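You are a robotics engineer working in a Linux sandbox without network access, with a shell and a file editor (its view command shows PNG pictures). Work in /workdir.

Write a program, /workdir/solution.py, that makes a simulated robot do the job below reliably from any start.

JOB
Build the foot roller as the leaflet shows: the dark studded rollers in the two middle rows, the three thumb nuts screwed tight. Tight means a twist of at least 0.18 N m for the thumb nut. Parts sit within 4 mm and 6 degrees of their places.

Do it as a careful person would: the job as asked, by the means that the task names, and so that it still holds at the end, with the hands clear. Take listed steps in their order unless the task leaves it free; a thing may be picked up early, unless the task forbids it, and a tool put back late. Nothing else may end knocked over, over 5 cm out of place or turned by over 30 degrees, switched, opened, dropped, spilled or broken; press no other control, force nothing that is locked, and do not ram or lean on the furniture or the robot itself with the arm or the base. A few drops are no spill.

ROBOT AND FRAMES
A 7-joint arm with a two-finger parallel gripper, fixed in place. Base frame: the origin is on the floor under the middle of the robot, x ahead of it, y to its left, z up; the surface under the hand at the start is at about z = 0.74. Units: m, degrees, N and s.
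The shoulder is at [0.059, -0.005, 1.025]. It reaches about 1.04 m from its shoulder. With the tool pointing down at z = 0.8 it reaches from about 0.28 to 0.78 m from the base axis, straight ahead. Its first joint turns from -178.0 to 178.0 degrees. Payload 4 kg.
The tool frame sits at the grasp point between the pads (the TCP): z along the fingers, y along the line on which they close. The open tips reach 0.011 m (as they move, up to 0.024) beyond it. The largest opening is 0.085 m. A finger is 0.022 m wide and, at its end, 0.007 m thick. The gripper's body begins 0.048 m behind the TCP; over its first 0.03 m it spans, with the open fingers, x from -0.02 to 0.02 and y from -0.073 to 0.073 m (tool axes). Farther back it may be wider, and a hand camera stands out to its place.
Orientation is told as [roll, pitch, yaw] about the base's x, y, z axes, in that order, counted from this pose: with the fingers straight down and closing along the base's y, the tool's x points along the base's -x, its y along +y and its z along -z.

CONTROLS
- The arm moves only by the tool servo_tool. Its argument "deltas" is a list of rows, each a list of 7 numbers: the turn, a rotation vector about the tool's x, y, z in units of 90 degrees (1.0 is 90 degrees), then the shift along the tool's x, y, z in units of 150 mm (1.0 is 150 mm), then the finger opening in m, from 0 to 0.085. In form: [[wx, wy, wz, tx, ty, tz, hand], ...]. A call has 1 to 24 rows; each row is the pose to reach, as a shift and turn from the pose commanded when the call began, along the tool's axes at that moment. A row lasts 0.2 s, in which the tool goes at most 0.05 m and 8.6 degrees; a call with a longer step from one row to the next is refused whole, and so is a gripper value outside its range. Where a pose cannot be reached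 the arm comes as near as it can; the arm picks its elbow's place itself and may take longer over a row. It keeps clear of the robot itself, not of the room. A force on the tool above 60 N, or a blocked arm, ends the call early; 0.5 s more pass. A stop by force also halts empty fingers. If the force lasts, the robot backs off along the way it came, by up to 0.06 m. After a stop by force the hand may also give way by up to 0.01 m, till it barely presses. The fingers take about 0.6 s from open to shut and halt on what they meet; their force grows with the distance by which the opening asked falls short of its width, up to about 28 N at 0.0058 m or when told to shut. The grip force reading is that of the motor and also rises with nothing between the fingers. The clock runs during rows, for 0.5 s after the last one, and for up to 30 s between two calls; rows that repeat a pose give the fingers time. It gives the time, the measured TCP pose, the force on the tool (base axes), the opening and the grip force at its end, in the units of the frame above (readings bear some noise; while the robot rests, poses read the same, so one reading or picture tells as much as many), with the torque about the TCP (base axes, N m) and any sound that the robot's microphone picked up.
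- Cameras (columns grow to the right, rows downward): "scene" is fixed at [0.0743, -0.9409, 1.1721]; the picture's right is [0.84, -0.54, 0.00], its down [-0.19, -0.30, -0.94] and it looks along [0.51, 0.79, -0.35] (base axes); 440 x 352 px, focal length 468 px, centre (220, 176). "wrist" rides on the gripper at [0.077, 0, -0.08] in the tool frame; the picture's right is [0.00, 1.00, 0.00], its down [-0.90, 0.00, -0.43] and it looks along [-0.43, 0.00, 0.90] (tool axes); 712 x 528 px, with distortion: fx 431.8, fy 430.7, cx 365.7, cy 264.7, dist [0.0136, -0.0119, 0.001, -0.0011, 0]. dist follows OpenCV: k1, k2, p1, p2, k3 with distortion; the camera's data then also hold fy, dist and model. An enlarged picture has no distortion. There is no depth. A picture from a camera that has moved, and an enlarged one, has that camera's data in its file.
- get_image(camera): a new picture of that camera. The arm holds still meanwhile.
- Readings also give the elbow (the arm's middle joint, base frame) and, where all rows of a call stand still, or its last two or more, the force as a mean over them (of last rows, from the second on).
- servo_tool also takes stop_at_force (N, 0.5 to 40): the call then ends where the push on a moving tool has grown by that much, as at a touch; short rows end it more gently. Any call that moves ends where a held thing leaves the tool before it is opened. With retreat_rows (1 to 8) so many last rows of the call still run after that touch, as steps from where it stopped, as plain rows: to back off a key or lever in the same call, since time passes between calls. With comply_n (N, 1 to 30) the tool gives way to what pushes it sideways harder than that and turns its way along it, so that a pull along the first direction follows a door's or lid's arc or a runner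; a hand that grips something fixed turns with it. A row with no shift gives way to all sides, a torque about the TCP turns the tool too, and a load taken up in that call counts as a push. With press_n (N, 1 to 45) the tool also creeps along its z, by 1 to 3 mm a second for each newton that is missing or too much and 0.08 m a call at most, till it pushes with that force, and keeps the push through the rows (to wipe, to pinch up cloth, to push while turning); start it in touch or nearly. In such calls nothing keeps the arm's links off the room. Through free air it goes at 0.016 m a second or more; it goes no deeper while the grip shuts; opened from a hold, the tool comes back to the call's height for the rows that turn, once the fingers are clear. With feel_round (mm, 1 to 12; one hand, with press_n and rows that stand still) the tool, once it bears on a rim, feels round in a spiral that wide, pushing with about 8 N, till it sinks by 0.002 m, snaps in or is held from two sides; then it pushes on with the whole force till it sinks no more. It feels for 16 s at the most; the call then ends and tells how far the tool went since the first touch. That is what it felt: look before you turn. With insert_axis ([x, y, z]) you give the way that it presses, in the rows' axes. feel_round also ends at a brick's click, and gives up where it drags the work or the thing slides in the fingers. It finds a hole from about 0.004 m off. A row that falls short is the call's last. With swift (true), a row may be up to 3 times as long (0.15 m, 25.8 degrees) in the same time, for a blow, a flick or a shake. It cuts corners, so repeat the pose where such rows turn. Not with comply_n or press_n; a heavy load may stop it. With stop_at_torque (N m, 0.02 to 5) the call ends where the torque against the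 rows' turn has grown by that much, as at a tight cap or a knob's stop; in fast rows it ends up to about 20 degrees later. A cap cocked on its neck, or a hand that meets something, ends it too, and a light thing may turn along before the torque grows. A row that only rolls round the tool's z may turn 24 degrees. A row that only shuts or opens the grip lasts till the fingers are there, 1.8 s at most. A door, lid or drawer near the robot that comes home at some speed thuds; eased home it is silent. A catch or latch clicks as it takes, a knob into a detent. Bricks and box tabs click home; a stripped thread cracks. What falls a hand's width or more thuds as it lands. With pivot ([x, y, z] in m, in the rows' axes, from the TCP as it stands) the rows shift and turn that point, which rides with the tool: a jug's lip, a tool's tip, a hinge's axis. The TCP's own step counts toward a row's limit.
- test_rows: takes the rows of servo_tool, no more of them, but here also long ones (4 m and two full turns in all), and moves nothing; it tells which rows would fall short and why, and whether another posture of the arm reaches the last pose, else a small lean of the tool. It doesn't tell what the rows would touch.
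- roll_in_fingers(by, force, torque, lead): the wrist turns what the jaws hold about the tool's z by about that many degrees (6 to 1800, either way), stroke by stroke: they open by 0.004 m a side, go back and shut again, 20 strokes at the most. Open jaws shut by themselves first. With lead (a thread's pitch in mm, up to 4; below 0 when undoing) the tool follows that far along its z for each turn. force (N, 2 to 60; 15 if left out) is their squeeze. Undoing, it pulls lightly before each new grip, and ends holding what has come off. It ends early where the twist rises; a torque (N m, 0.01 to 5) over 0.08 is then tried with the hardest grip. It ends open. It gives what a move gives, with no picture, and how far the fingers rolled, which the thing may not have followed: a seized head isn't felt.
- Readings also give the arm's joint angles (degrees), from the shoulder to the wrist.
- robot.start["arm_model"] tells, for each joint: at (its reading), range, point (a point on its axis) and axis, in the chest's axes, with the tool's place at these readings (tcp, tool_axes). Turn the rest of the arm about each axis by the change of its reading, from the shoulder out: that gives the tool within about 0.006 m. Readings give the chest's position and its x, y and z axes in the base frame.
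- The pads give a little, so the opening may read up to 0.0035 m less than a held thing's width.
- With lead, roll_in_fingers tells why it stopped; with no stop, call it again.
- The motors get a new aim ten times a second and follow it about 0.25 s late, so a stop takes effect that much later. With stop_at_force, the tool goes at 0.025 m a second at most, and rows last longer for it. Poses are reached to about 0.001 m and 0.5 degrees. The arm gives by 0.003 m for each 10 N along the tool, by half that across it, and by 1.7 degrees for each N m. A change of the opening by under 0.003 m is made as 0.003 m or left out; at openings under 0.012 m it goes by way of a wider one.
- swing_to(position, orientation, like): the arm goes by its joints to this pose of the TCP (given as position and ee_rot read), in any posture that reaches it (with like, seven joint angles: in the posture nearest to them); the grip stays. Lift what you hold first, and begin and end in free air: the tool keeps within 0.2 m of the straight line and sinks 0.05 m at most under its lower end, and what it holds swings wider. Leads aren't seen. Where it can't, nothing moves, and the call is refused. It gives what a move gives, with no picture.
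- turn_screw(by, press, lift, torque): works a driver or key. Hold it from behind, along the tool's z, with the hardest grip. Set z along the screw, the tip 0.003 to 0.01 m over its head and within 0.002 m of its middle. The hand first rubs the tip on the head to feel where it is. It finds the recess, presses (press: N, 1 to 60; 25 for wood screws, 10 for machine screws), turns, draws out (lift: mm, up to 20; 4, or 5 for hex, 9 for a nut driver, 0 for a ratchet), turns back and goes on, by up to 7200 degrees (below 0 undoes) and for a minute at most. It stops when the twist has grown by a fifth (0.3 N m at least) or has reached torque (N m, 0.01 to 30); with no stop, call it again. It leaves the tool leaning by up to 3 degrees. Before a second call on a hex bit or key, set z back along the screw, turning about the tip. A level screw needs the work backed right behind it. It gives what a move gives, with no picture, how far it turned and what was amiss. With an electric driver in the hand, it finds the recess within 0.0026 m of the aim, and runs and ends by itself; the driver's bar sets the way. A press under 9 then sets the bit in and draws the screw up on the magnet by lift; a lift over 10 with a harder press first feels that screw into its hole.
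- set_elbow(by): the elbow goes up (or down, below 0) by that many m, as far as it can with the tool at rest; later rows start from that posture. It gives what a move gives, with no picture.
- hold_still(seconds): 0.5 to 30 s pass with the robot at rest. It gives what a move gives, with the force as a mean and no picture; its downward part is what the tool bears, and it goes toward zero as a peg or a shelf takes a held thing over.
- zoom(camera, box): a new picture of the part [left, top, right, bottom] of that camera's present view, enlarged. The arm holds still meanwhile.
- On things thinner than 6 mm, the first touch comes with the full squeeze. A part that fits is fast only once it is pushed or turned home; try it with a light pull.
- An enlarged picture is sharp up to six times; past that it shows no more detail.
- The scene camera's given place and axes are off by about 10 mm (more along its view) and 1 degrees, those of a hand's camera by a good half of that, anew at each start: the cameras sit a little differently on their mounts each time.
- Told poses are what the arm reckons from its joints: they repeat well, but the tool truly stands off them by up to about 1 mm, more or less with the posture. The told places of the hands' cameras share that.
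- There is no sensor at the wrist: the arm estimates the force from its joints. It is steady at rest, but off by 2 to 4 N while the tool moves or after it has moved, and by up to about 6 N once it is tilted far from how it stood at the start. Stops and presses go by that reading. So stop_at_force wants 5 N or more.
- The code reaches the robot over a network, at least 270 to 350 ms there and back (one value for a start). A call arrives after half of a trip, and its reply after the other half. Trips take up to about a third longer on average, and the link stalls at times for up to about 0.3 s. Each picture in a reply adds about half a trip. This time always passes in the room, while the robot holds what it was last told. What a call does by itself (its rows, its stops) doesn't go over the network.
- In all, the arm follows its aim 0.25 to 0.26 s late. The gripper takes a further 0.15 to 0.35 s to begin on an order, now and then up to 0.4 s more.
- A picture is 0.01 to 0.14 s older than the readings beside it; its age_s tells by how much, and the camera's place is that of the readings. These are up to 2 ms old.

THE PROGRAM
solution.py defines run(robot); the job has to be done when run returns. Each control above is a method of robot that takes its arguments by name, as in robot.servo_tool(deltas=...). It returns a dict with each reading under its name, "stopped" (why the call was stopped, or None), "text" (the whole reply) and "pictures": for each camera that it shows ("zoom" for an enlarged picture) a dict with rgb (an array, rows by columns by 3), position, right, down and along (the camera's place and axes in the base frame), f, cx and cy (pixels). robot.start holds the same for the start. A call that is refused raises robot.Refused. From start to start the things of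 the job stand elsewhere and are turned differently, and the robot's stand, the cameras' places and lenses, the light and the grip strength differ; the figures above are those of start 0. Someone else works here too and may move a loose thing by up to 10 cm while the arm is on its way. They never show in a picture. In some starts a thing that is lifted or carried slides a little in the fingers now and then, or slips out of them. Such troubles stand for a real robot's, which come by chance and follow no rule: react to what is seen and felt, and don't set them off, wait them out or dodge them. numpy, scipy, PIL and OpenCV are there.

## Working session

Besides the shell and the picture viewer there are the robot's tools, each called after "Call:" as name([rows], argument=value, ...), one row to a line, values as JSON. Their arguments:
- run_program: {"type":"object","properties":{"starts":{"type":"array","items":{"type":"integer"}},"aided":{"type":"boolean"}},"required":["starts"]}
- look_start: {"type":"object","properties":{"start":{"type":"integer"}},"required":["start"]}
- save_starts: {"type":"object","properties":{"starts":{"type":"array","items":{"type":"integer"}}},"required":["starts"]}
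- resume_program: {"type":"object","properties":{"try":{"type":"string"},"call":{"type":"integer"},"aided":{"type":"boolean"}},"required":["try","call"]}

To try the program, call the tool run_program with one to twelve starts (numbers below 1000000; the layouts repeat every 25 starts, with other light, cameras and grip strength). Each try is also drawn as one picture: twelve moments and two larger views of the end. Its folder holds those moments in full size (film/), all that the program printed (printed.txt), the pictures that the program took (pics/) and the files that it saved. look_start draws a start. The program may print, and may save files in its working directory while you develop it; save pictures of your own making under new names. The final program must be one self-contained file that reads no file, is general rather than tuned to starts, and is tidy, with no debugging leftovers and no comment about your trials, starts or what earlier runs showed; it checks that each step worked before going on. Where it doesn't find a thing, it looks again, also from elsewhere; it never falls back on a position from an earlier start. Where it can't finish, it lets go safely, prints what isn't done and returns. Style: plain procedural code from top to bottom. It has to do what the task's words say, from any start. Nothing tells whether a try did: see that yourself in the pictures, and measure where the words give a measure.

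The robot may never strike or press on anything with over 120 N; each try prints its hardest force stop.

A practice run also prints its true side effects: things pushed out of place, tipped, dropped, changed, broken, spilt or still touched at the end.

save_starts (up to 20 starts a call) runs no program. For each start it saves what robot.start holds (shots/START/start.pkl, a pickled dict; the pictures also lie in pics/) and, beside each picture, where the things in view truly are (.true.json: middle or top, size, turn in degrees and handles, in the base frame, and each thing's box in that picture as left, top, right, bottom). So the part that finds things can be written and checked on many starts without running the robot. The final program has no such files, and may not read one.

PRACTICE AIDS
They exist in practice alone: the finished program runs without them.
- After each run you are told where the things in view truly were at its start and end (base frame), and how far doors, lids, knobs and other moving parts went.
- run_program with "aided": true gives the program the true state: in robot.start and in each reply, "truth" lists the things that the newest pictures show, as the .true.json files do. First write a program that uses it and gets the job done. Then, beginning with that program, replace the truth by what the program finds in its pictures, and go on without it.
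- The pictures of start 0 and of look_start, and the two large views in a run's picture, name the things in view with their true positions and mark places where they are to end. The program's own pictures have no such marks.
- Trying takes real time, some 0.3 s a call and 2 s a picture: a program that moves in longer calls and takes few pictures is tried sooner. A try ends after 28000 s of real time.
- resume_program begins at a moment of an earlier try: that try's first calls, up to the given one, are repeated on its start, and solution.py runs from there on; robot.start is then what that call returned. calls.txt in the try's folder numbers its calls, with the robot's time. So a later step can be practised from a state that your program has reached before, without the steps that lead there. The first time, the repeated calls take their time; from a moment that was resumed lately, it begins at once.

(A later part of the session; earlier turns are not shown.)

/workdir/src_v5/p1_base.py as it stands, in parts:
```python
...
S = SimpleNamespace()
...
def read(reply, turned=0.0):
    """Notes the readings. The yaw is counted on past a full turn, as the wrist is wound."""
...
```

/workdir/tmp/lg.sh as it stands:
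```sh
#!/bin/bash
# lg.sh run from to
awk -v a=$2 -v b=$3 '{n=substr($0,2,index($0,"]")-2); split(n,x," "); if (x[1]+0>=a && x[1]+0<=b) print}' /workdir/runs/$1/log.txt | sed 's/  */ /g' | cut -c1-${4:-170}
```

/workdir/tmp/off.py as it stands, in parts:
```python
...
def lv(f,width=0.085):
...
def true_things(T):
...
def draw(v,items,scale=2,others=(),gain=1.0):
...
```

View /workdir/tmp/fl49.png

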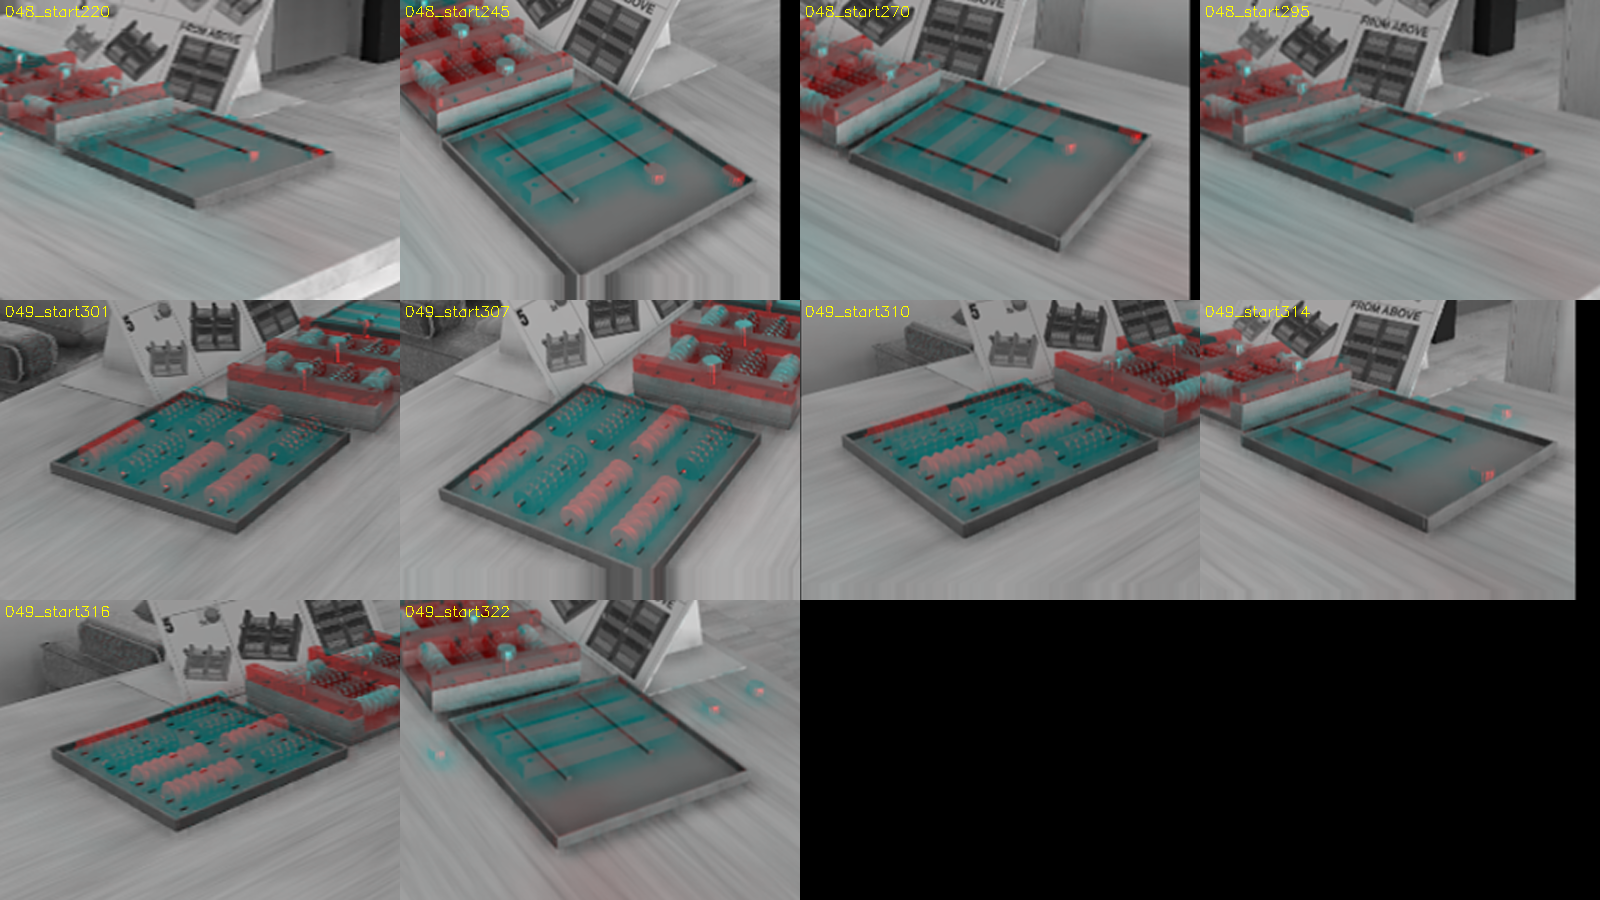

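```bash
cd /workdir && for r in "196 206" "326 337" "370 380"; do echo "== $r"; tmp/lg.sh 049_start310 $r 200 | head; done; echo; tmp/lg.sh 049_start322 625 637 200; grep -n "nut" runs/049_start301/log.txt | sed 's/  */ /g' | cut -c1-170 | head -8; awk '$1>=196 && $1<=207' runs/049_start310/calls.txt | tr '\n' ';'
```

```text
== 196 206
[205 415] pick False w 0.0427 [689.4 254.8 810.8] y-91 l0 firm True 
[205 415] build_in None 
[205 415] put_aside None [689.4 254.8 810.8] y-91 l0 
== 326 337
[331 680] examine None v56 at [626. 131.] -> rib[623.7 126.3 764.4] ax[ 3. 99. 10.] zz1.00 m0.39/0.37 err [ 0.7 -0.7 2.4] (tilt 0 yaw -92.0) 
[331 680] take_stock None missing [0, 0, 0, 0] cpu19
[331 680] --- ribbed [-78. 59.5 33. ]
[336 695] see_again False v57 [623.7 126.3 764.4] err [ 0.7 -0.7 2.4] (tilt 0 yaw -92.0) tool [623.9 124.6 812.7] y-92 l5 j[ 20. 50. 20. 77. -25. 57. 96.] 
[336 695] pick False w 0.0425 [623.9 124.6 812.7] y-92 l5 firm True 
[336 695] build_in None 
[336 695] put_aside None [623.9 124.6 812.7] y-92 l5 
== 370 380
[374 782] examine None v67 at [626. 131.] -> rib[623.7 126.1 764.6] ax[ 5. 99. 10.] zz0.99 m0.37/0.35 err [ 0.7 -0.9 2.6] (tilt 0 yaw -92.0) 
[374 782] take_stock None missing [0, 0, 0, 0] cpu18
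[374 782] --- ribbed [-78. 59.5 33. ]
[379 796] see_again False v68 [623.7 126.1 764.6] err [ 0.7 -0.9 2.6] (tilt 0 yaw -92.0) tool [623.9 124.1 812.5] y87 l6 j[ 36. 58. 55. 79. -55. 70. -66.] 
[379 796] pick False w 0.0415 [623.9 124.1 812.5] y87 l6 firm True 
[379 796] build_in None 
[379 796] put_aside None [623.9 124.1 812.5] y87 l6 

[631 1262] examine None v89 at [ 843. -380.] -> nut[ 845.3 -381.2 749.2] ax[ 0. 1. 100.] zz1.00 m0.70/0.70 err [ 0.3 -0.2 1.2] (tilt 0 yaw 131.0) | nut[ 845. -382.9 764.1] ax[-15. 75. 64.] zz0.64 m0.3
[631 1262] take_stock None missing [0, 0, 0, 0] cpu31
[631 1262] --- nut [ 0. 119. 67.5]
[636 1300] see_again False v90 [ 845. -382.9 764.1] err [ 0. -1.9 16.1] (tilt 0 yaw 131.0) tool [ 820.4 -361.3 812.6] y-110 l33 j[-25. 66. 8. 46. -19. 37. 108.] 
[636 1300] pick False w 0.0359 [ 820.4 -361.3 812.6] y-110 l33 firm False 
[636 1300] build_in None 
[636 1300] put_aside None [ 820.4 -361.3 812.6] y-110 l33 
148:[685 1455] --- nut [ 0. 119. 67.5]
156:[743 1569] examine None v111 at [ 577. -114.] -> nut[ 579.5 -113.6 797. ] ax[ 0. 1. 100.] zz1.00 m0.71/0.71 err [0.5 0.4 0. ] (tilt 0 yaw 116.0) cpu9
158:[743 1569] --- nut [ 0. 119. 67.5]
174:[806 1878] --- nut [ 0. 0. 67.5]
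182:[863 1994] examine None v126 at [ 619. -226.] -> nut[ 619.1 -225.8 782. ] ax[-64. 6. 77.] zz0.77 m0.42/0.38 err [ 3.1 -0.8 -0. ] (tilt 78 yaw 71.0) cpu10
184:[863 1994] --- nut [ 0. 0. 67.5]
191:[911 2104] examine None v137 at [ 619. -226.] -> nut[ 619.2 -225.8 782.2] ax[-65. 7. 76.] zz0.76 m0.41/0.37 err [ 3.2 -0.8 0.2] (tilt 78 yaw 71.0) cpu9
193:[911 2104] --- nut [ 0. 0. 67.5]
196 399.9 s servo_tool;197 401.1 s servo_tool;198 403.7 s servo_tool;199 405.0 s servo_tool;200 406.2 s servo_tool;201 407.4 s servo_tool;202 408.7 s servo_tool;203 410.6 s servo_tool;204 412.3 s servo_tool;205 414.6 s servo_tool;206 416.0 s servo_tool;207 419.7 s servo_tool;
```

```bash
cd /workdir && tmp/lg.sh 049_start310 183 440 175 | grep -v "see_frame\|press\|take_stock\|build_in\|put_aside" | head -48; python - <<'E'
exec(open('/workdir/tmp/off.py').read())
ims=[]
for n in (54,55,57,68):
    v=lv(f'/workdir/runs/049_start310/v{n:03d}.pkl')
    T=[t for t in true_things(v.p['truth']) if t.kind=='ribbed']
    print(n,[(t['name'][:6],t['centre'],t['tilt'],t['yaw']) for t in v.p['truth'] if 'ribbed' in t['name']])
    ims.append(draw(v,[p for p in S.loose if p.kind=='ribbed'],1))
cv2.imwrite('/workdir/tmp/r310.png',np.vstack([np.hstack(ims[:2]),np.hstack(ims[2:])]))
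E
```

```text
[184 378] insert True [ 606. -154.7 791.1] y-93 l0 j[-21. 50. -9. 78. 9. 52. 96.] off [ 0.5 -0.4 0.4] 
[188 384] sits_right True [ 0.4 -0.5 0.3 -1.5 0.8 0.1] m 0.44 err [-0.2 -0.4 0.2] (tilt 0 yaw -93.0) 
[188 384] --- studded [ 26. -59.5 33. ]
[193 395] see_again True v32 [688. 254.5 762.7] err [0. 1.5 0.7] (tilt 0 yaw -91.0) tool [688.3 254.2 810. ] y-91 l0 j[19. 64. -9. 43. 9. 74. 63.] 
[205 415] pick False w 0.0427 [689.4 254.8 810.8] y-91 l0 firm True 
[234 470] survey v39 missing [0, 0, 0, 0] least merit 0.37 cpu19
[243 503] examine None v42 at [689. 180.] -> stu[686.7 177.7 762.6] ax[ 2. 100. -0.] zz1.00 m0.48/0.44 err [0.7 0.7 0.6] (tilt 5 yaw -91.0) 
[243 503] --- studded [ 26. -59.5 33. ]
[248 517] see_again True v43 [686.4 178.2 763. ] err [0.4 1.2 1. ] (tilt 5 yaw -91.0) tool [686.3 177.4 810.6] y-91 l0 j[16. 59. 2. 54. -2. 67. 74.] 
[264 546] see_held True v44 slid [ 0. -0.2 0. -0. -0.1 -0.3] m 0.48/0.48 err [0.5 0.7 1.6] (tilt 2 yaw -94.0) 
[271 558] insert True [ 657.7 -159.6 791.9] y-93 l0 j[-14. 56. 2. 66. -2. 58. 103.] off [-0.5 -0.4 1.1] 
[275 564] sits_right True [-0.1 -0.4 0.1 -0.7 2.5 -0.1] m 0.33 err [-0.3 1.4 -0. ] (tilt 0 yaw -94.0) 
[275 564] --- ribbed [-78. 59.5 33. ]
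[280 573] see_again True v46 [623.1 127.9 762.9] err [0.1 0.9 0.9] (tilt 0 yaw -91.0) tool [622.8 127.1 811. ] y-91 l0 j[13. 49. 1. 75. -1. 56. 77.] 
[292 594] STOP servo_tool in row 6: the held thing left the [0.6234, 0.1266, 0.8581] [0.7, 0.4, -0.6] 0.0
[292 594] travel False [561.2 -34. 819.3] y-94 l0 at [623.5 126.8 858.5] y-92 l0 
[292 594] insert False [623.5 126.8 858.5] y-92 l0 j[14. 46. 2. 73. -1. 61. 77.] off [164.2 -52.4 67. ] 
[322 651] survey v53 missing [0, 0, 0, 0] least merit 0.36 cpu14
[331 680] examine None v56 at [626. 131.] -> rib[623.7 126.3 764.4] ax[ 3. 99. 10.] zz1.00 m0.39/0.37 err [ 0.7 -0.7 2.4] (tilt 0 yaw -92.0) 
[331 680] --- ribbed [-78. 59.5 33. ]
[336 695] see_again False v57 [623.7 126.3 764.4] err [ 0.7 -0.7 2.4] (tilt 0 yaw -92.0) tool [623.9 124.6 812.7] y-92 l5 j[ 20. 50. 20. 77. -25. 57. 96.] 
[336 695] pick False w 0.0425 [623.9 124.6 812.7] y-92 l5 firm True 
[365 754] survey v64 missing [0, 0, 0, 0] least merit 0.52 cpu14
[374 782] examine None v67 at [626. 131.] -> rib[623.7 126.1 764.6] ax[ 5. 99. 10.] zz0.99 m0.37/0.35 err [ 0.7 -0.9 2.6] (tilt 0 yaw -92.0) 
[374 782] --- ribbed [-78. 59.5 33. ]
[379 796] see_again False v68 [623.7 126.1 764.6] err [ 0.7 -0.9 2.6] (tilt 0 yaw -92.0) tool [623.9 124.1 812.5] y87 l6 j[ 36. 58. 55. 79. -55. 70. -66.] 
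[379 796] pick False w 0.0415 [623.9 124.1 812.5] y87 l6 firm True 
[408 855] survey v75 missing [0, 0, 0, 0] least merit 0.46 cpu14
[417 883] examine None v78 at [626. 124.] -> rib[623.3 127.3 762.2] ax[ 3. 100. 0.] zz1.00 m0.58/0.54 err [0.3 0.3 0.2] (tilt 0 yaw -92.0) 
[417 883] --- ribbed [-78. 59.5 33. ]
[425 904] see_again True v79 [623.1 128.2 762.9] err [0.1 1.2 0.9] (tilt 0 yaw -92.0) tool [624.1 130.7 812.7] y-92 l15 j[16. 54. -9. 68. 23. 66. 56.] 
54 [('ribbed', [0.563, 0.257, 0.762], 0, -92.0), ('ribbed', [0.623, 0.127, 0.762], 0, -92.0), ('ribbed', [0.626, 0.255, 0.762], 0, -91.0), ('ribbed', [0.75, 0.252, 0.762], 0, -91.0)]
55 [('ribbed', [0.563, 0.257, 0.762], 0, -92.0), ('ribbed', [0.623, 0.127, 0.762], 0, -92.0), ('ribbed', [0.626, 0.255, 0.762], 0, -91.0), ('ribbed', [0.75, 0.252, 0.762], 0, -91.0)]
57 [('ribbed', [0.563, 0.257, 0.762], 0, -92.0), ('ribbed', [0.623, 0.127, 0.762], 0, -92.0), ('ribbed', [0.626, 0.255, 0.762], 0, -91.0), ('ribbed', [0.75, 0.252, 0.762], 0, -91.0)]
68 [('ribbed', [0.563, 0.257, 0.762], 0, -92.0), ('ribbed', [0.623, 0.127, 0.762], 0, -92.0), ('ribbed', [0.626, 0.255, 0.762], 0, -91.0), ('ribbed', [0.75, 0.252, 0.762], 0, -91.0)]
```

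View /workdir/tmp/r310.png

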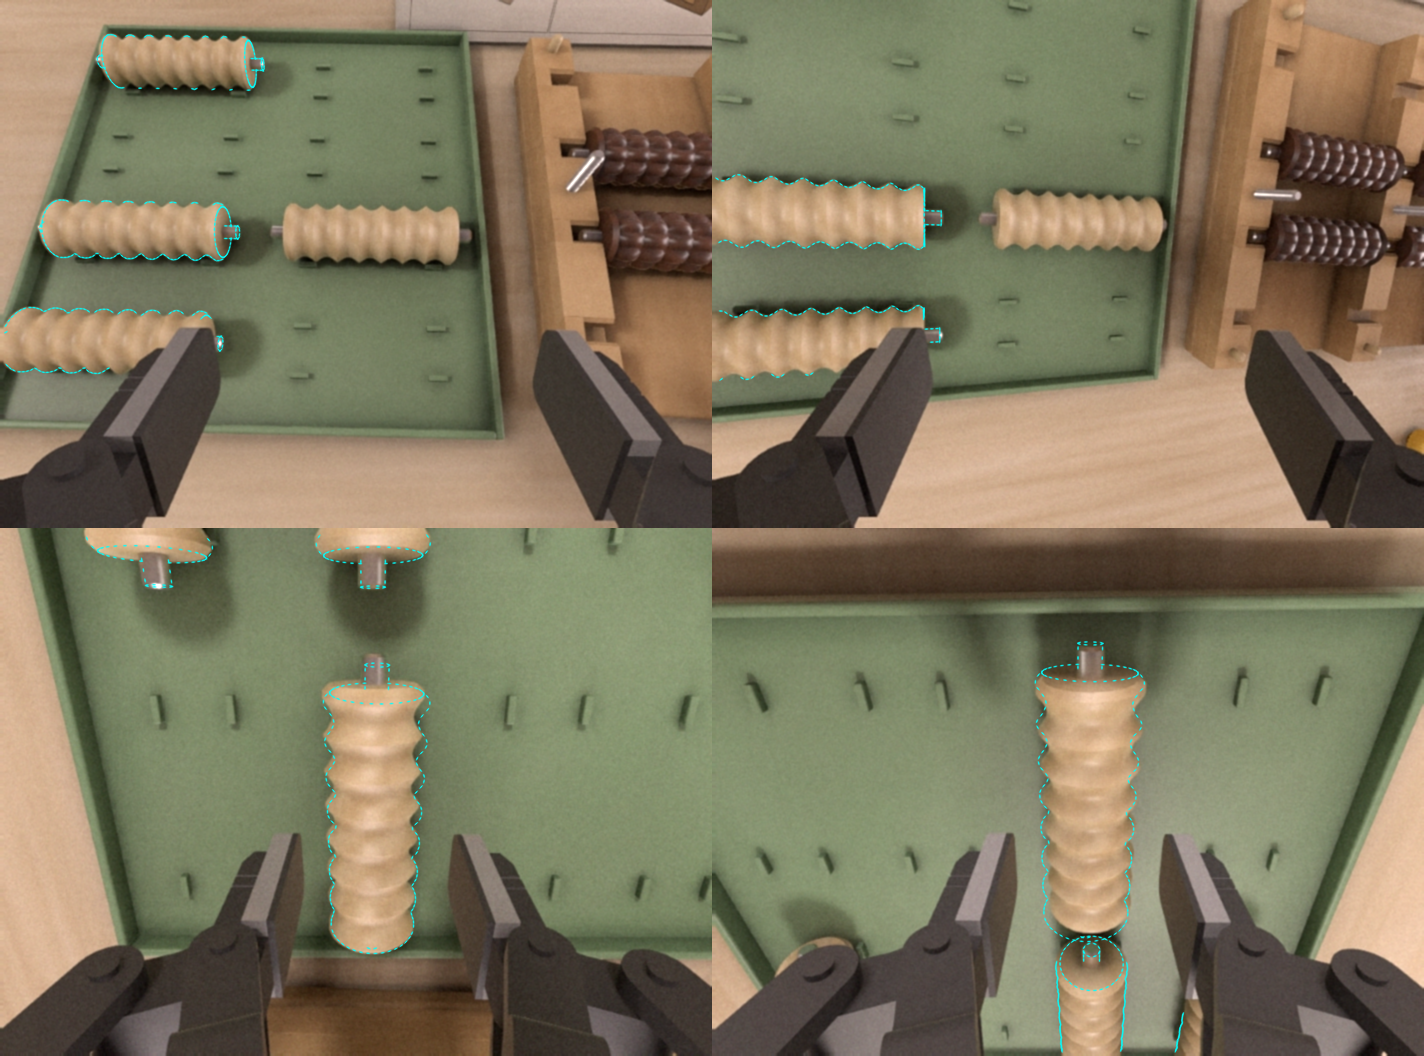

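Call:
run_program(starts=[400,401,402,403,404,405,406,407,408,409,410,411], aided=false)

```text
start 400: the program ran to its end; ended at 1689 s after 605 calls; force stops 0; side effects: none; picture: runs/050_start400/film.png
truly, at the start (base frame, m): foot roller frame middle [0.645, -0.098, 0.774], turned -88.0 degrees; ribbed roller middle [0.549, 0.252, 0.762], turned -89.0 degrees; ribbed roller middle [0.615, 0.125, 0.762], turned -88.0 degrees; studded roller middle [0.553, 0.123, 0.762], turned -88.0 degrees; studded roller middle [0.674, 0.255, 0.762], turned -88.0 degrees; studded roller middle [0.677, 0.127, 0.762], turned -88.0 degrees; studded roller middle [0.739, 0.128, 0.762], turned -88.0 degrees; ribbed roller middle [0.612, 0.253, 0.762], turned -88.0 degrees; ribbed roller middle [0.736, 0.256, 0.762], turned -88.0 degrees; cover rail middle [0.658, -0.3, 0.762], turned -88.0 degrees; cover rail middle [0.659, -0.352, 0.762], turned -88.0 degrees; cover rail middle [0.661, -0.404, 0.762], turned -88.0 degrees; thumb nut middle [0.434, -0.505, 0.748], turned 40.0 degrees; thumb nut middle [0.616, -0.584, 0.748], turned 17.0 degrees; thumb nut middle [0.724, -0.451, 0.754], turned -155.0 degrees; roller tray middle [0.644, 0.19, 0.748], turned -88.0 degrees
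truly, at the end (base frame, m): foot roller frame middle [0.644, -0.098, 0.774], turned -88.0 degrees; ribbed roller middle [0.568, -0.16, 0.773], turned -88.0 degrees; ribbed roller middle [0.564, -0.042, 0.773], turned -88.0 degrees; studded roller middle [0.616, -0.04, 0.773], turned -88.0 degrees; studded roller middle [0.672, -0.156, 0.773], turned -88.0 degrees; studded roller middle [0.669, -0.039, 0.773], turned -88.0 degrees; studded roller middle [0.621, -0.159, 0.773], turned -88.0 degrees; ribbed roller middle [0.725, -0.155, 0.773], turned -88.0 degrees; ribbed roller middle [0.72, -0.037, 0.773], turned -88.0 degrees; cover rail middle [0.64, 0.02, 0.789], turned -88.0 degrees; cover rail middle [0.645, -0.098, 0.789], turned -88.0 degrees; cover rail middle [0.648, -0.216, 0.789], turned -88.0 degrees; thumb nut middle [0.644, -0.098, 0.807], turned 20.0 degrees; thumb nut middle [0.648, -0.216, 0.807], turned 0.0 degrees; thumb nut middle [0.64, 0.021, 0.807], turned 171.0 degrees; foot roller leaflet middle [0.885, -0.094, 0.873], turned -88.0 degrees
The foot roller is built.

start 401: the program ran to its end; ended at 2338 s after 1129 calls; force stops 0; side effects: none; picture: runs/050_start401/film.png
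truly, at the start (base frame, m): foot roller frame middle [0.615, -0.197, 0.774], turned -85.0 degrees; ribbed roller middle [0.552, 0.154, 0.762], turned -90.0 degrees; ribbed roller middle [0.614, 0.026, 0.762], turned -90.0 degrees; studded roller middle [0.552, 0.026, 0.762], turned -90.0 degrees; studded roller middle [0.676, 0.154, 0.762], turned -90.0 degrees; studded roller middle [0.676, 0.026, 0.762], turned -90.0 degrees; studded roller middle [0.738, 0.026, 0.762], turned -90.0 degrees; ribbed roller middle [0.614, 0.154, 0.762], turned -90.0 degrees; ribbed roller middle [0.738, 0.154, 0.762], turned -90.0 degrees; cover rail middle [0.645, -0.4, 0.762], turned -90.0 degrees; cover rail middle [0.645, -0.452, 0.762], turned -90.0 degrees; cover rail middle [0.645, -0.504, 0.762], turned -90.0 degrees; thumb nut middle [0.457, -0.518, 0.748], turned 102.0 degrees; thumb nut middle [0.44, -0.318, 0.748], turned 115.0 degrees; thumb nut middle [0.76, -0.678, 0.748], turned 77.0 degrees; roller tray middle [0.645, 0.09, 0.748], turned -90.0 degrees
truly, at the end (base frame, m): foot roller frame middle [0.615, -0.197, 0.774], turned -85.0 degrees; ribbed roller middle [0.543, -0.263, 0.773], turned -85.0 degrees; ribbed roller middle [0.533, -0.145, 0.773], turned -85.0 degrees; studded roller middle [0.585, -0.14, 0.773], turned -85.0 degrees; studded roller middle [0.647, -0.254, 0.773], turned -85.0 degrees; studded roller middle [0.636, -0.136, 0.773], turned -85.0 degrees; studded roller middle [0.595, -0.259, 0.773], turned -85.0 degrees; ribbed roller middle [0.699, -0.25, 0.773], turned -85.0 degrees; ribbed roller middle [0.688, -0.131, 0.773], turned -85.0 degrees; cover rail middle [0.605, -0.078, 0.789], turned -85.0 degrees; cover rail middle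 [0.615, -0.197, 0.789], turned -85.0 degrees; cover rail middle [0.647, -0.568, 0.755], turned -88.0 degrees; thumb nut middle [0.457, -0.518, 0.748], turned 102.0 degrees; thumb nut middle [0.44, -0.318, 0.748], turned 115.0 degrees; thumb nut middle [0.76, -0.678, 0.748], turned 77.0 degrees; roller tray middle [0.645, 0.09, 0.748], turned -90.0 degrees
Not done: 1 x cover rail not in place; 3 x thumb nut not in place.

start 402: the program ran to its end; ended at 1566 s after 549 calls; force stops 0; side effects: none; picture: runs/050_start402/film.png
truly, at the start (base frame, m): foot roller frame middle [0.64, -0.048, 0.774], turned -86.0 degrees; ribbed roller middle [0.552, 0.304, 0.762], turned -90.0 degrees; ribbed roller middle [0.614, 0.176, 0.762], turned -90.0 degrees; studded roller middle [0.552, 0.176, 0.762], turned -90.0 degrees; studded roller middle [0.676, 0.304, 0.762], turned -90.0 degrees; studded roller middle [0.676, 0.176, 0.762], turned -90.0 degrees; studded roller middle [0.738, 0.176, 0.762], turned -90.0 degrees; ribbed roller middle [0.614, 0.304, 0.762], turned -90.0 degrees; ribbed roller middle [0.738, 0.304, 0.762], turned -90.0 degrees; cover rail middle [0.645, -0.25, 0.762], turned -90.0 degrees; cover rail middle [0.645, -0.302, 0.762], turned -90.0 degrees; cover rail middle [0.645, -0.354, 0.762], turned -90.0 degrees; thumb nut middle [0.399, -0.198, 0.748], turned 55.0 degrees; thumb nut middle [0.467, -0.15, 0.748], turned 101.0 degrees; thumb nut middle [0.837, -0.412, 0.748], turned -67.0 degrees; cover rail tray middle [0.645, -0.34, 0.748], turned -90.0 degrees
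truly, at the end (base frame, m): foot roller frame middle [0.639, -0.049, 0.774], turned -86.0 degrees; ribbed roller middle [0.566, -0.114, 0.773], turned -85.0 degrees; ribbed roller middle [0.557, 0.005, 0.773], turned -86.0 degrees; studded roller middle [0.609, 0.009, 0.773], turned -86.0 degrees; studded roller middle [0.67, -0.106, 0.773], turned -86.0 degrees; studded roller middle [0.661, 0.012, 0.773], turned -86.0 degrees; studded roller middle [0.618, -0.11, 0.773], turned -86.0 degrees; ribbed roller middle [0.722, -0.101, 0.773], turned -86.0 degrees; ribbed roller middle [0.712, 0.017, 0.773], turned -86.0 degrees; cover rail middle [0.63, 0.07, 0.789], turned -86.0 degrees; cover rail middle [0.639, -0.048, 0.789], turned -86.0 degrees; cover rail middle [0.648, -0.166, 0.789], turned -86.0 degrees; thumb nut middle [0.639, -0.049, 0.807], turned 33.0 degrees; thumb nut middle [0.63, 0.07, 0.807], turned 81.0 degrees; thumb nut middle [0.648, -0.167, 0.807], turned -88.0 degrees; foot roller leaflet middle [0.878, -0.05, 0.873], turned -90.0 degrees
The foot roller is built.

start 403: the program ran to its end; ended at 1629 s after 603 calls; force stops 0; side effects: none; picture: runs/050_start403/film.png
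truly, at the start (base frame, m): foot roller frame middle [0.64, -0.1, 0.774], turned -90.0 degrees; ribbed roller middle [0.552, 0.254, 0.762], turned -90.0 degrees; ribbed roller middle [0.614, 0.126, 0.762], turned -90.0 degrees; studded roller middle [0.552, 0.126, 0.762], turned -90.0 degrees; studded roller middle [0.676, 0.254, 0.762], turned -90.0 degrees; studded roller middle [0.676, 0.126, 0.762], turned -90.0 degrees; studded roller middle [0.738, 0.126, 0.762], turned -90.0 degrees; ribbed roller middle [0.614, 0.254, 0.762], turned -90.0 degrees; ribbed roller middle [0.738, 0.254, 0.762], turned -90.0 degrees; cover rail middle [0.47, -0.211, 0.75], turned 7.0 degrees; cover rail middle [0.645, -0.352, 0.762], turned -90.0 degrees; cover rail middle [0.645, -0.404, 0.762], turned -90.0 degrees; thumb nut middle [0.596, -0.575, 0.748], turned -126.0 degrees; thumb nut middle [0.844, -0.365, 0.748], turned 141.0 degrees; thumb nut middle [0.9, -0.438, 0.748], turned 174.0 degrees; cover rail tray middle [0.645, -0.39, 0.748], turned -90.0 degrees
truly, at the end (base frame, m): foot roller frame middle [0.64, -0.1, 0.774], turned -90.0 degrees; ribbed roller middle [0.562, -0.159, 0.773], turned -90.0 degrees; ribbed roller middle [0.562, -0.041, 0.773], turned -90.0 degrees; studded roller middle [0.615, -0.041, 0.773], turned -90.0 degrees; studded roller middle [0.666, -0.16, 0.773], turned -90.0 degrees; studded roller middle [0.666, -0.041, 0.773], turned -90.0 degrees; studded roller middle [0.614, -0.16, 0.773], turned -90.0 degrees; ribbed roller middle [0.719, -0.159, 0.773], turned -90.0 degrees; ribbed roller middle [0.719, -0.042, 0.773], turned -90.0 degrees; cover rail middle [0.64, 0.018, 0.789], turned -90.0 degrees; cover rail middle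 [0.64, -0.1, 0.789], turned -90.0 degrees; cover rail middle [0.64, -0.218, 0.789], turned -90.0 degrees; thumb nut middle [0.64, -0.219, 0.807], turned -148.0 degrees; thumb nut middle [0.64, 0.018, 0.807], turned 119.0 degrees; thumb nut middle [0.64, -0.1, 0.807], turned 149.0 degrees; foot roller leaflet middle [0.878, -0.1, 0.873], turned -90.0 degrees
The foot roller is built.

start 404: the program ran to its end; ended at 1593 s after 578 calls; force stops 0; side effects: none; picture: runs/050_start404/film.png
truly, at the start (base frame, m): foot roller frame middle [0.648, -0.139, 0.774], turned -90.0 degrees; ribbed roller middle [0.552, 0.204, 0.762], turned -90.0 degrees; ribbed roller middle [0.614, 0.076, 0.762], turned -90.0 degrees; studded roller middle [0.552, 0.076, 0.762], turned -90.0 degrees; studded roller middle [0.676, 0.204, 0.762], turned -90.0 degrees; studded roller middle [0.676, 0.076, 0.762], turned -90.0 degrees; studded roller middle [0.738, 0.076, 0.762], turned -90.0 degrees; ribbed roller middle [0.614, 0.204, 0.762], turned -90.0 degrees; ribbed roller middle [0.738, 0.204, 0.762], turned -90.0 degrees; cover rail middle [0.645, -0.35, 0.762], turned -90.0 degrees; cover rail middle [0.645, -0.402, 0.762], turned -90.0 degrees; cover rail middle [0.645, -0.454, 0.762], turned -90.0 degrees; thumb nut middle [0.488, -0.411, 0.748], turned 96.0 degrees; thumb nut middle [0.394, -0.174, 0.748], turned -148.0 degrees; thumb nut middle [0.858, -0.437, 0.748], turned 67.0 degrees; cover rail tray middle [0.645, -0.44, 0.748], turned -90.0 degrees
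truly, at the end (base frame, m): foot roller frame middle [0.648, -0.139, 0.774], turned -90.0 degrees; ribbed roller middle [0.57, -0.199, 0.773], turned -90.0 degrees; ribbed roller middle [0.57, -0.081, 0.773], turned -90.0 degrees; studded roller middle [0.623, -0.2, 0.773], turned -90.0 degrees; studded roller middle [0.674, -0.198, 0.773], turned -90.0 degrees; studded roller middle [0.622, -0.08, 0.773], turned -90.0 degrees; studded roller middle [0.674, -0.08, 0.773], turned -90.0 degrees; ribbed roller middle [0.727, -0.198, 0.773], turned -90.0 degrees; ribbed roller middle [0.726, -0.081, 0.773], turned -90.0 degrees; cover rail middle [0.648, -0.021, 0.789], turned -90.0 degrees; cover rail middle [0.648, -0.139, 0.789], turned -90.0 degrees; cover rail middle [0.648, -0.258, 0.789], turned -90.0 degrees; thumb nut middle [0.648, -0.139, 0.807], turned 71.0 degrees; thumb nut middle [0.648, -0.021, 0.807], turned -168.0 degrees; thumb nut middle [0.648, -0.258, 0.807], turned 43.0 degrees; foot roller leaflet middle [0.878, -0.15, 0.873], turned -90.0 degrees
The foot roller is built.

start 405: the program ran to its end; ended at 1618 s after 588 calls; force stops 0; side effects: none; picture: runs/050_start405/film.png
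truly, at the start (base frame, m): foot roller frame middle [0.624, -0.098, 0.774], turned -90.0 degrees; ribbed roller middle [0.552, 0.254, 0.762], turned -90.0 degrees; ribbed roller middle [0.614, 0.126, 0.762], turned -90.0 degrees; studded roller middle [0.552, 0.126, 0.762], turned -90.0 degrees; studded roller middle [0.676, 0.254, 0.762], turned -90.0 degrees; studded roller middle [0.676, 0.126, 0.762], turned -90.0 degrees; studded roller middle [0.738, 0.126, 0.762], turned -90.0 degrees; ribbed roller middle [0.614, 0.254, 0.762], turned -90.0 degrees; ribbed roller middle [0.738, 0.254, 0.762], turned -90.0 degrees; cover rail middle [0.645, -0.3, 0.762], turned -90.0 degrees; cover rail middle [0.645, -0.352, 0.762], turned -90.0 degrees; cover rail middle [0.645, -0.404, 0.762], turned -90.0 degrees; thumb nut middle [0.431, -0.393, 0.748], turned 158.0 degrees; thumb nut middle [0.738, -0.561, 0.748], turned 64.0 degrees; thumb nut middle [0.831, -0.456, 0.748], turned 91.0 degrees; cover rail tray middle [0.645, -0.39, 0.748], turned -90.0 degrees
truly, at the end (base frame, m): foot roller frame middle [0.625, -0.097, 0.774], turned -90.0 degrees; ribbed roller middle [0.547, -0.157, 0.773], turned -90.0 degrees; ribbed roller middle [0.547, -0.039, 0.773], turned -90.0 degrees; studded roller middle [0.598, -0.038, 0.773], turned -90.0 degrees; studded roller middle [0.652, -0.156, 0.773], turned -90.0 degrees; studded roller middle [0.651, -0.039, 0.773], turned -90.0 degrees; studded roller middle [0.6, -0.157, 0.773], turned -89.0 degrees; ribbed roller middle [0.704, -0.156, 0.773], turned -90.0 degrees; ribbed roller middle [0.703, -0.038, 0.773], turned -90.0 degrees; cover rail middle [0.624, 0.022, 0.789], turned -90.0 degrees; cover rail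 middle [0.625, -0.097, 0.789], turned -89.0 degrees; cover rail middle [0.626, -0.215, 0.789], turned -90.0 degrees; thumb nut middle [0.624, 0.021, 0.807], turned 135.0 degrees; thumb nut middle [0.626, -0.216, 0.807], turned 40.0 degrees; thumb nut middle [0.625, -0.097, 0.807], turned 69.0 degrees; foot roller leaflet middle [0.877, -0.1, 0.873], turned -90.0 degrees
The foot roller is built.

start 406: the program ran to its end; ended at 1630 s after 585 calls; force stops 0; side effects: none; picture: runs/050_start406/film.png
truly, at the start (base frame, m): foot roller frame middle [0.628, -0.149, 0.774], turned -91.0 degrees; ribbed roller middle [0.552, 0.204, 0.762], turned -90.0 degrees; ribbed roller middle [0.614, 0.076, 0.762], turned -90.0 degrees; studded roller middle [0.552, 0.076, 0.762], turned -90.0 degrees; studded roller middle [0.676, 0.204, 0.762], turned -90.0 degrees; studded roller middle [0.676, 0.076, 0.762], turned -90.0 degrees; studded roller middle [0.738, 0.076, 0.762], turned -90.0 degrees; ribbed roller middle [0.614, 0.204, 0.762], turned -90.0 degrees; ribbed roller middle [0.738, 0.204, 0.762], turned -90.0 degrees; cover rail middle [0.65, -0.602, 0.75], turned 92.0 degrees; cover rail middle [0.645, -0.402, 0.762], turned -90.0 degrees; cover rail middle [0.645, -0.454, 0.762], turned -90.0 degrees; thumb nut middle [0.443, -0.504, 0.748], turned 125.0 degrees; thumb nut middle [0.57, -0.341, 0.755], turned 158.0 degrees; thumb nut middle [0.823, -0.408, 0.748], turned -35.0 degrees; roller tray middle [0.645, 0.14, 0.748], turned -90.0 degrees
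truly, at the end (base frame, m): foot roller frame middle [0.628, -0.15, 0.774], turned -91.0 degrees; ribbed roller middle [0.549, -0.208, 0.773], turned -91.0 degrees; ribbed roller middle [0.551, -0.09, 0.773], turned -91.0 degrees; studded roller middle [0.602, -0.091, 0.773], turned -91.0 degrees; studded roller middle [0.653, -0.21, 0.773], turned -91.0 degrees; studded roller middle [0.655, -0.092, 0.773], turned -91.0 degrees; studded roller middle [0.601, -0.209, 0.773], turned -91.0 degrees; ribbed roller middle [0.705, -0.211, 0.773], turned -91.0 degrees; ribbed roller middle [0.707, -0.093, 0.773], turned -91.0 degrees; cover rail middle [0.625, -0.268, 0.789], turned 89.0 degrees; cover rail middle [0.63, -0.031, 0.789], turned -91.0 degrees; cover rail middle [0.628, -0.149, 0.789], turned -91.0 degrees; thumb nut middle [0.626, -0.268, 0.807], turned 104.0 degrees; thumb nut middle [0.63, -0.031, 0.807], turned 141.0 degrees; thumb nut middle [0.628, -0.15, 0.807], turned -59.0 degrees; foot roller leaflet middle [0.877, -0.15, 0.873], turned -90.0 degrees
The foot roller is built.

start 407: the program ran to its end; ended at 1667 s after 589 calls; force stops 0; side effects: none; picture: runs/050_start407/film.png
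truly, at the start (base frame, m): foot roller frame middle [0.609, -0.149, 0.774], turned -85.0 degrees; ribbed roller middle [0.552, 0.204, 0.762], turned -90.0 degrees; ribbed roller middle [0.614, 0.076, 0.762], turned -90.0 degrees; studded roller middle [0.552, 0.076, 0.762], turned -90.0 degrees; studded roller middle [0.676, 0.204, 0.762], turned -90.0 degrees; studded roller middle [0.676, 0.076, 0.762], turned -90.0 degrees; studded roller middle [0.738, 0.076, 0.762], turned -90.0 degrees; ribbed roller middle [0.614, 0.204, 0.762], turned -90.0 degrees; ribbed roller middle [0.738, 0.204, 0.762], turned -90.0 degrees; cover rail middle [0.645, -0.35, 0.762], turned -90.0 degrees; cover rail middle [0.645, -0.402, 0.762], turned -90.0 degrees; cover rail middle [0.645, -0.454, 0.762], turned -90.0 degrees; thumb nut middle [0.381, -0.185, 0.748], turned 112.0 degrees; thumb nut middle [0.687, -0.521, 0.754], turned 15.0 degrees; thumb nut middle [0.758, -0.529, 0.754], turned -178.0 degrees; roller tray middle [0.645, 0.14, 0.748], turned -90.0 degrees
truly, at the end (base frame, m): foot roller frame middle [0.609, -0.149, 0.774], turned -85.0 degrees; ribbed roller middle [0.536, -0.214, 0.773], turned -86.0 degrees; ribbed roller middle [0.526, -0.097, 0.773], turned -85.0 degrees; studded roller middle [0.578, -0.093, 0.773], turned -86.0 degrees; studded roller middle [0.64, -0.206, 0.773], turned -85.0 degrees; studded roller middle [0.63, -0.089, 0.773], turned -86.0 degrees; studded roller middle [0.588, -0.211, 0.773], turned -85.0 degrees; ribbed roller middle [0.692, -0.203, 0.773], turned -86.0 degrees; ribbed roller middle [0.681, -0.084, 0.773], turned -85.0 degrees; cover rail middle [0.598, -0.031, 0.789], turned -85.0 degrees; cover rail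 middle [0.608, -0.149, 0.789], turned -86.0 degrees; cover rail middle [0.619, -0.267, 0.789], turned -86.0 degrees; thumb nut middle [0.599, -0.031, 0.807], turned 88.0 degrees; thumb nut middle [0.609, -0.149, 0.807], turned -9.0 degrees; thumb nut middle [0.618, -0.267, 0.807], turned 159.0 degrees; foot roller leaflet middle [0.878, -0.15, 0.873], turned -90.0 degrees
The foot roller is built.

start 408: the program ran to its end; ended at 2131 s after 828 calls; force stops 0; side effects: none; picture: runs/050_start408/film.png
truly, at the start (base frame, m): foot roller frame middle [0.64, -0.1, 0.774], turned -90.0 degrees; ribbed roller middle [0.552, 0.254, 0.762], turned -90.0 degrees; ribbed roller middle [0.614, 0.126, 0.762], turned -90.0 degrees; studded roller middle [0.552, 0.126, 0.762], turned -90.0 degrees; studded roller middle [0.676, 0.254, 0.762], turned -90.0 degrees; studded roller middle [0.676, 0.126, 0.762], turned -90.0 degrees; studded roller middle [0.738, 0.126, 0.762], turned -90.0 degrees; ribbed roller middle [0.614, 0.254, 0.762], turned -90.0 degrees; ribbed roller middle [0.738, 0.254, 0.762], turned -90.0 degrees; cover rail middle [0.645, -0.3, 0.762], turned -90.0 degrees; cover rail middle [0.645, -0.352, 0.762], turned -90.0 degrees; cover rail middle [0.645, -0.404, 0.762], turned -90.0 degrees; thumb nut middle [0.386, -0.241, 0.748], turned 74.0 degrees; thumb nut middle [0.726, -0.489, 0.754], turned -26.0 degrees; thumb nut middle [0.76, -0.573, 0.748], turned -67.0 degrees
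truly, at the end (base frame, m): foot roller frame middle [0.64, -0.1, 0.774], turned -90.0 degrees; ribbed roller middle [0.562, -0.159, 0.773], turned -90.0 degrees; ribbed roller middle [0.562, -0.041, 0.773], turned -90.0 degrees; studded roller middle [0.614, -0.159, 0.773], turned -90.0 degrees; studded roller middle [0.666, -0.159, 0.773], turned -90.0 degrees; studded roller middle [0.614, -0.041, 0.773], turned -90.0 degrees; studded roller middle [0.665, -0.041, 0.773], turned -90.0 degrees; ribbed roller middle [0.718, -0.159, 0.773], turned -90.0 degrees; ribbed roller middle [0.717, -0.042, 0.773], turned -90.0 degrees; cover rail middle [0.639, 0.019, 0.789], turned -90.0 degrees; cover rail middle [0.64, -0.1, 0.789], turned -90.0 degrees; cover rail middle [0.64, -0.218, 0.789], turned -90.0 degrees; thumb nut middle [0.639, 0.019, 0.807], turned 51.0 degrees; thumb nut middle [0.64, -0.1, 0.807], turned -48.0 degrees; thumb nut middle [0.64, -0.218, 0.807], turned -88.0 degrees; foot roller leaflet middle [0.878, -0.1, 0.873], turned -90.0 degrees
The foot roller is built.

start 409: the program ran to its end; ended at 1675 s after 619 calls; force stops 0; side effects: none; picture: runs/050_start409/film.png
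truly, at the start (base frame, m): foot roller frame middle [0.636, -0.098, 0.774], turned -87.0 degrees; ribbed roller middle [0.552, 0.254, 0.762], turned -90.0 degrees; ribbed roller middle [0.614, 0.126, 0.762], turned -90.0 degrees; studded roller middle [0.552, 0.126, 0.762], turned -90.0 degrees; studded roller middle [0.676, 0.254, 0.762], turned -90.0 degrees; studded roller middle [0.676, 0.126, 0.762], turned -90.0 degrees; studded roller middle [0.738, 0.126, 0.762], turned -90.0 degrees; ribbed roller middle [0.614, 0.254, 0.762], turned -90.0 degrees; ribbed roller middle [0.738, 0.254, 0.762], turned -90.0 degrees; cover rail middle [0.645, -0.3, 0.762], turned -90.0 degrees; cover rail middle [0.645, -0.352, 0.762], turned -90.0 degrees; cover rail middle [0.645, -0.404, 0.762], turned -90.0 degrees; thumb nut middle [0.656, -0.57, 0.748], turned 13.0 degrees; thumb nut middle [0.852, -0.36, 0.748], turned -8.0 degrees; thumb nut middle [0.898, -0.417, 0.748], turned 95.0 degrees; cover rail tray middle [0.645, -0.39, 0.748], turned -90.0 degrees
truly, at the end (base frame, m): foot roller frame middle [0.636, -0.098, 0.774], turned -87.0 degrees; ribbed roller middle [0.562, -0.161, 0.773], turned -87.0 degrees; ribbed roller middle [0.555, -0.042, 0.773], turned -87.0 degrees; studded roller middle [0.608, -0.04, 0.773], turned -87.0 degrees; studded roller middle [0.665, -0.157, 0.773], turned -87.0 degrees; studded roller middle [0.659, -0.038, 0.773], turned -87.0 degrees; studded roller middle [0.613, -0.159, 0.773], turned -87.0 degrees; ribbed roller middle [0.716, -0.154, 0.773], turned -87.0 degrees; ribbed roller middle [0.712, -0.036, 0.773], turned -87.0 degrees; cover rail middle [0.63, 0.02, 0.789], turned -88.0 degrees; cover rail middle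 [0.636, -0.099, 0.789], turned -87.0 degrees; cover rail middle [0.642, -0.216, 0.789], turned -87.0 degrees; thumb nut middle [0.641, -0.217, 0.807], turned -10.0 degrees; thumb nut middle [0.63, 0.02, 0.807], turned -27.0 degrees; thumb nut middle [0.636, -0.098, 0.807], turned 73.0 degrees; foot roller leaflet middle [0.877, -0.1, 0.873], turned -90.0 degrees
The foot roller is built.

start 410: the program ran to its end; ended at 1587 s after 579 calls; force stops 0; side effects: none; picture: runs/050_start410/film.png
truly, at the start (base frame, m): foot roller frame middle [0.635, -0.098, 0.774], turned -93.0 degrees; ribbed roller middle [0.563, 0.257, 0.762], turned -92.0 degrees; ribbed roller middle [0.623, 0.127, 0.762], turned -91.0 degrees; studded roller middle [0.56, 0.129, 0.762], turned -91.0 degrees; studded roller middle [0.688, 0.253, 0.762], turned -91.0 degrees; studded roller middle [0.685, 0.126, 0.762], turned -91.0 degrees; studded roller middle [0.747, 0.124, 0.762], turned -91.0 degrees; ribbed roller middle [0.626, 0.255, 0.762], turned -91.0 degrees; ribbed roller middle [0.75, 0.252, 0.762], turned -91.0 degrees; cover rail middle [0.643, -0.3, 0.762], turned -91.0 degrees; cover rail middle [0.642, -0.352, 0.762], turned -91.0 degrees; cover rail middle [0.641, -0.404, 0.762], turned -91.0 degrees; thumb nut middle [0.523, -0.48, 0.754], turned -116.0 degrees; thumb nut middle [0.414, -0.23, 0.748], turned -9.0 degrees; thumb nut middle [0.872, -0.44, 0.748], turned -51.0 degrees; roller tray middle [0.655, 0.19, 0.748], turned -91.0 degrees
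truly, at the end (base frame, m): foot roller frame middle [0.635, -0.098, 0.774], turned -94.0 degrees; ribbed roller middle [0.553, -0.153, 0.773], turned -94.0 degrees; ribbed roller middle [0.56, -0.035, 0.773], turned -94.0 degrees; studded roller middle [0.613, -0.037, 0.773], turned -93.0 degrees; studded roller middle [0.657, -0.159, 0.773], turned -93.0 degrees; studded roller middle [0.665, -0.041, 0.773], turned -94.0 degrees; studded roller middle [0.605, -0.156, 0.773], turned -94.0 degrees; ribbed roller middle [0.709, -0.162, 0.773], turned -93.0 degrees; ribbed roller middle [0.717, -0.045, 0.773], turned -93.0 degrees; cover rail middle [0.642, 0.021, 0.789], turned -93.0 degrees; cover rail middle [0.635, -0.098, 0.789], turned -93.0 degrees; cover rail middle [0.628, -0.216, 0.789], turned -94.0 degrees; thumb nut middle [0.635, -0.098, 0.807], turned -140.0 degrees; thumb nut middle [0.642, 0.02, 0.807], turned -33.0 degrees; thumb nut middle [0.627, -0.216, 0.807], turned -74.0 degrees; foot roller leaflet middle [0.881, -0.105, 0.873], turned -91.0 degrees
The foot roller is built.

start 411: the program ran to its end; ended at 1812 s after 668 calls; force stops 0; side effects: none; picture: runs/050_start411/film.png
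truly, at the start (base frame, m): foot roller frame middle [0.634, -0.105, 0.774], turned -92.0 degrees; ribbed roller middle [0.552, 0.254, 0.762], turned -90.0 degrees; ribbed roller middle [0.614, 0.126, 0.762], turned -90.0 degrees; studded roller middle [0.552, 0.126, 0.762], turned -90.0 degrees; studded roller middle [0.676, 0.254, 0.762], turned -90.0 degrees; studded roller middle [0.676, 0.126, 0.762], turned -90.0 degrees; studded roller middle [0.738, 0.126, 0.762], turned -90.0 degrees; ribbed roller middle [0.614, 0.254, 0.762], turned -90.0 degrees; ribbed roller middle [0.738, 0.254, 0.762], turned -90.0 degrees; cover rail middle [0.645, -0.3, 0.762], turned -90.0 degrees; cover rail middle [0.645, -0.352, 0.762], turned -90.0 degrees; cover rail middle [0.645, -0.404, 0.762], turned -90.0 degrees; thumb nut middle [0.445, -0.289, 0.748], turned 92.0 degrees; thumb nut middle [0.65, -0.6, 0.748], turned 14.0 degrees; thumb nut middle [0.902, -0.362, 0.748], turned 95.0 degrees; cover rail tray middle [0.645, -0.39, 0.748], turned -90.0 degrees
truly, at the end (base frame, m): foot roller frame middle [0.634, -0.105, 0.774], turned -92.0 degrees; ribbed roller middle [0.554, -0.161, 0.773], turned -92.0 degrees; ribbed roller middle [0.558, -0.043, 0.773], turned -92.0 degrees; studded roller middle [0.611, -0.045, 0.773], turned -92.0 degrees; studded roller middle [0.658, -0.165, 0.773], turned -92.0 degrees; studded roller middle [0.662, -0.047, 0.773], turned -92.0 degrees; studded roller middle [0.606, -0.163, 0.773], turned -92.0 degrees; ribbed roller middle [0.709, -0.168, 0.773], turned -92.0 degrees; ribbed roller middle [0.714, -0.049, 0.773], turned -92.0 degrees; cover rail middle [0.638, 0.013, 0.789], turned -92.0 degrees; cover rail middle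 [0.634, -0.104, 0.789], turned -92.0 degrees; cover rail middle [0.63, -0.223, 0.789], turned -92.0 degrees; thumb nut middle [0.638, 0.014, 0.807], turned 75.0 degrees; thumb nut middle [0.629, -0.223, 0.807], turned -6.0 degrees; thumb nut middle [0.634, -0.105, 0.807], turned 71.0 degrees; foot roller leaflet middle [0.877, -0.1, 0.873], turned -90.0 degrees
The foot roller is built.
```

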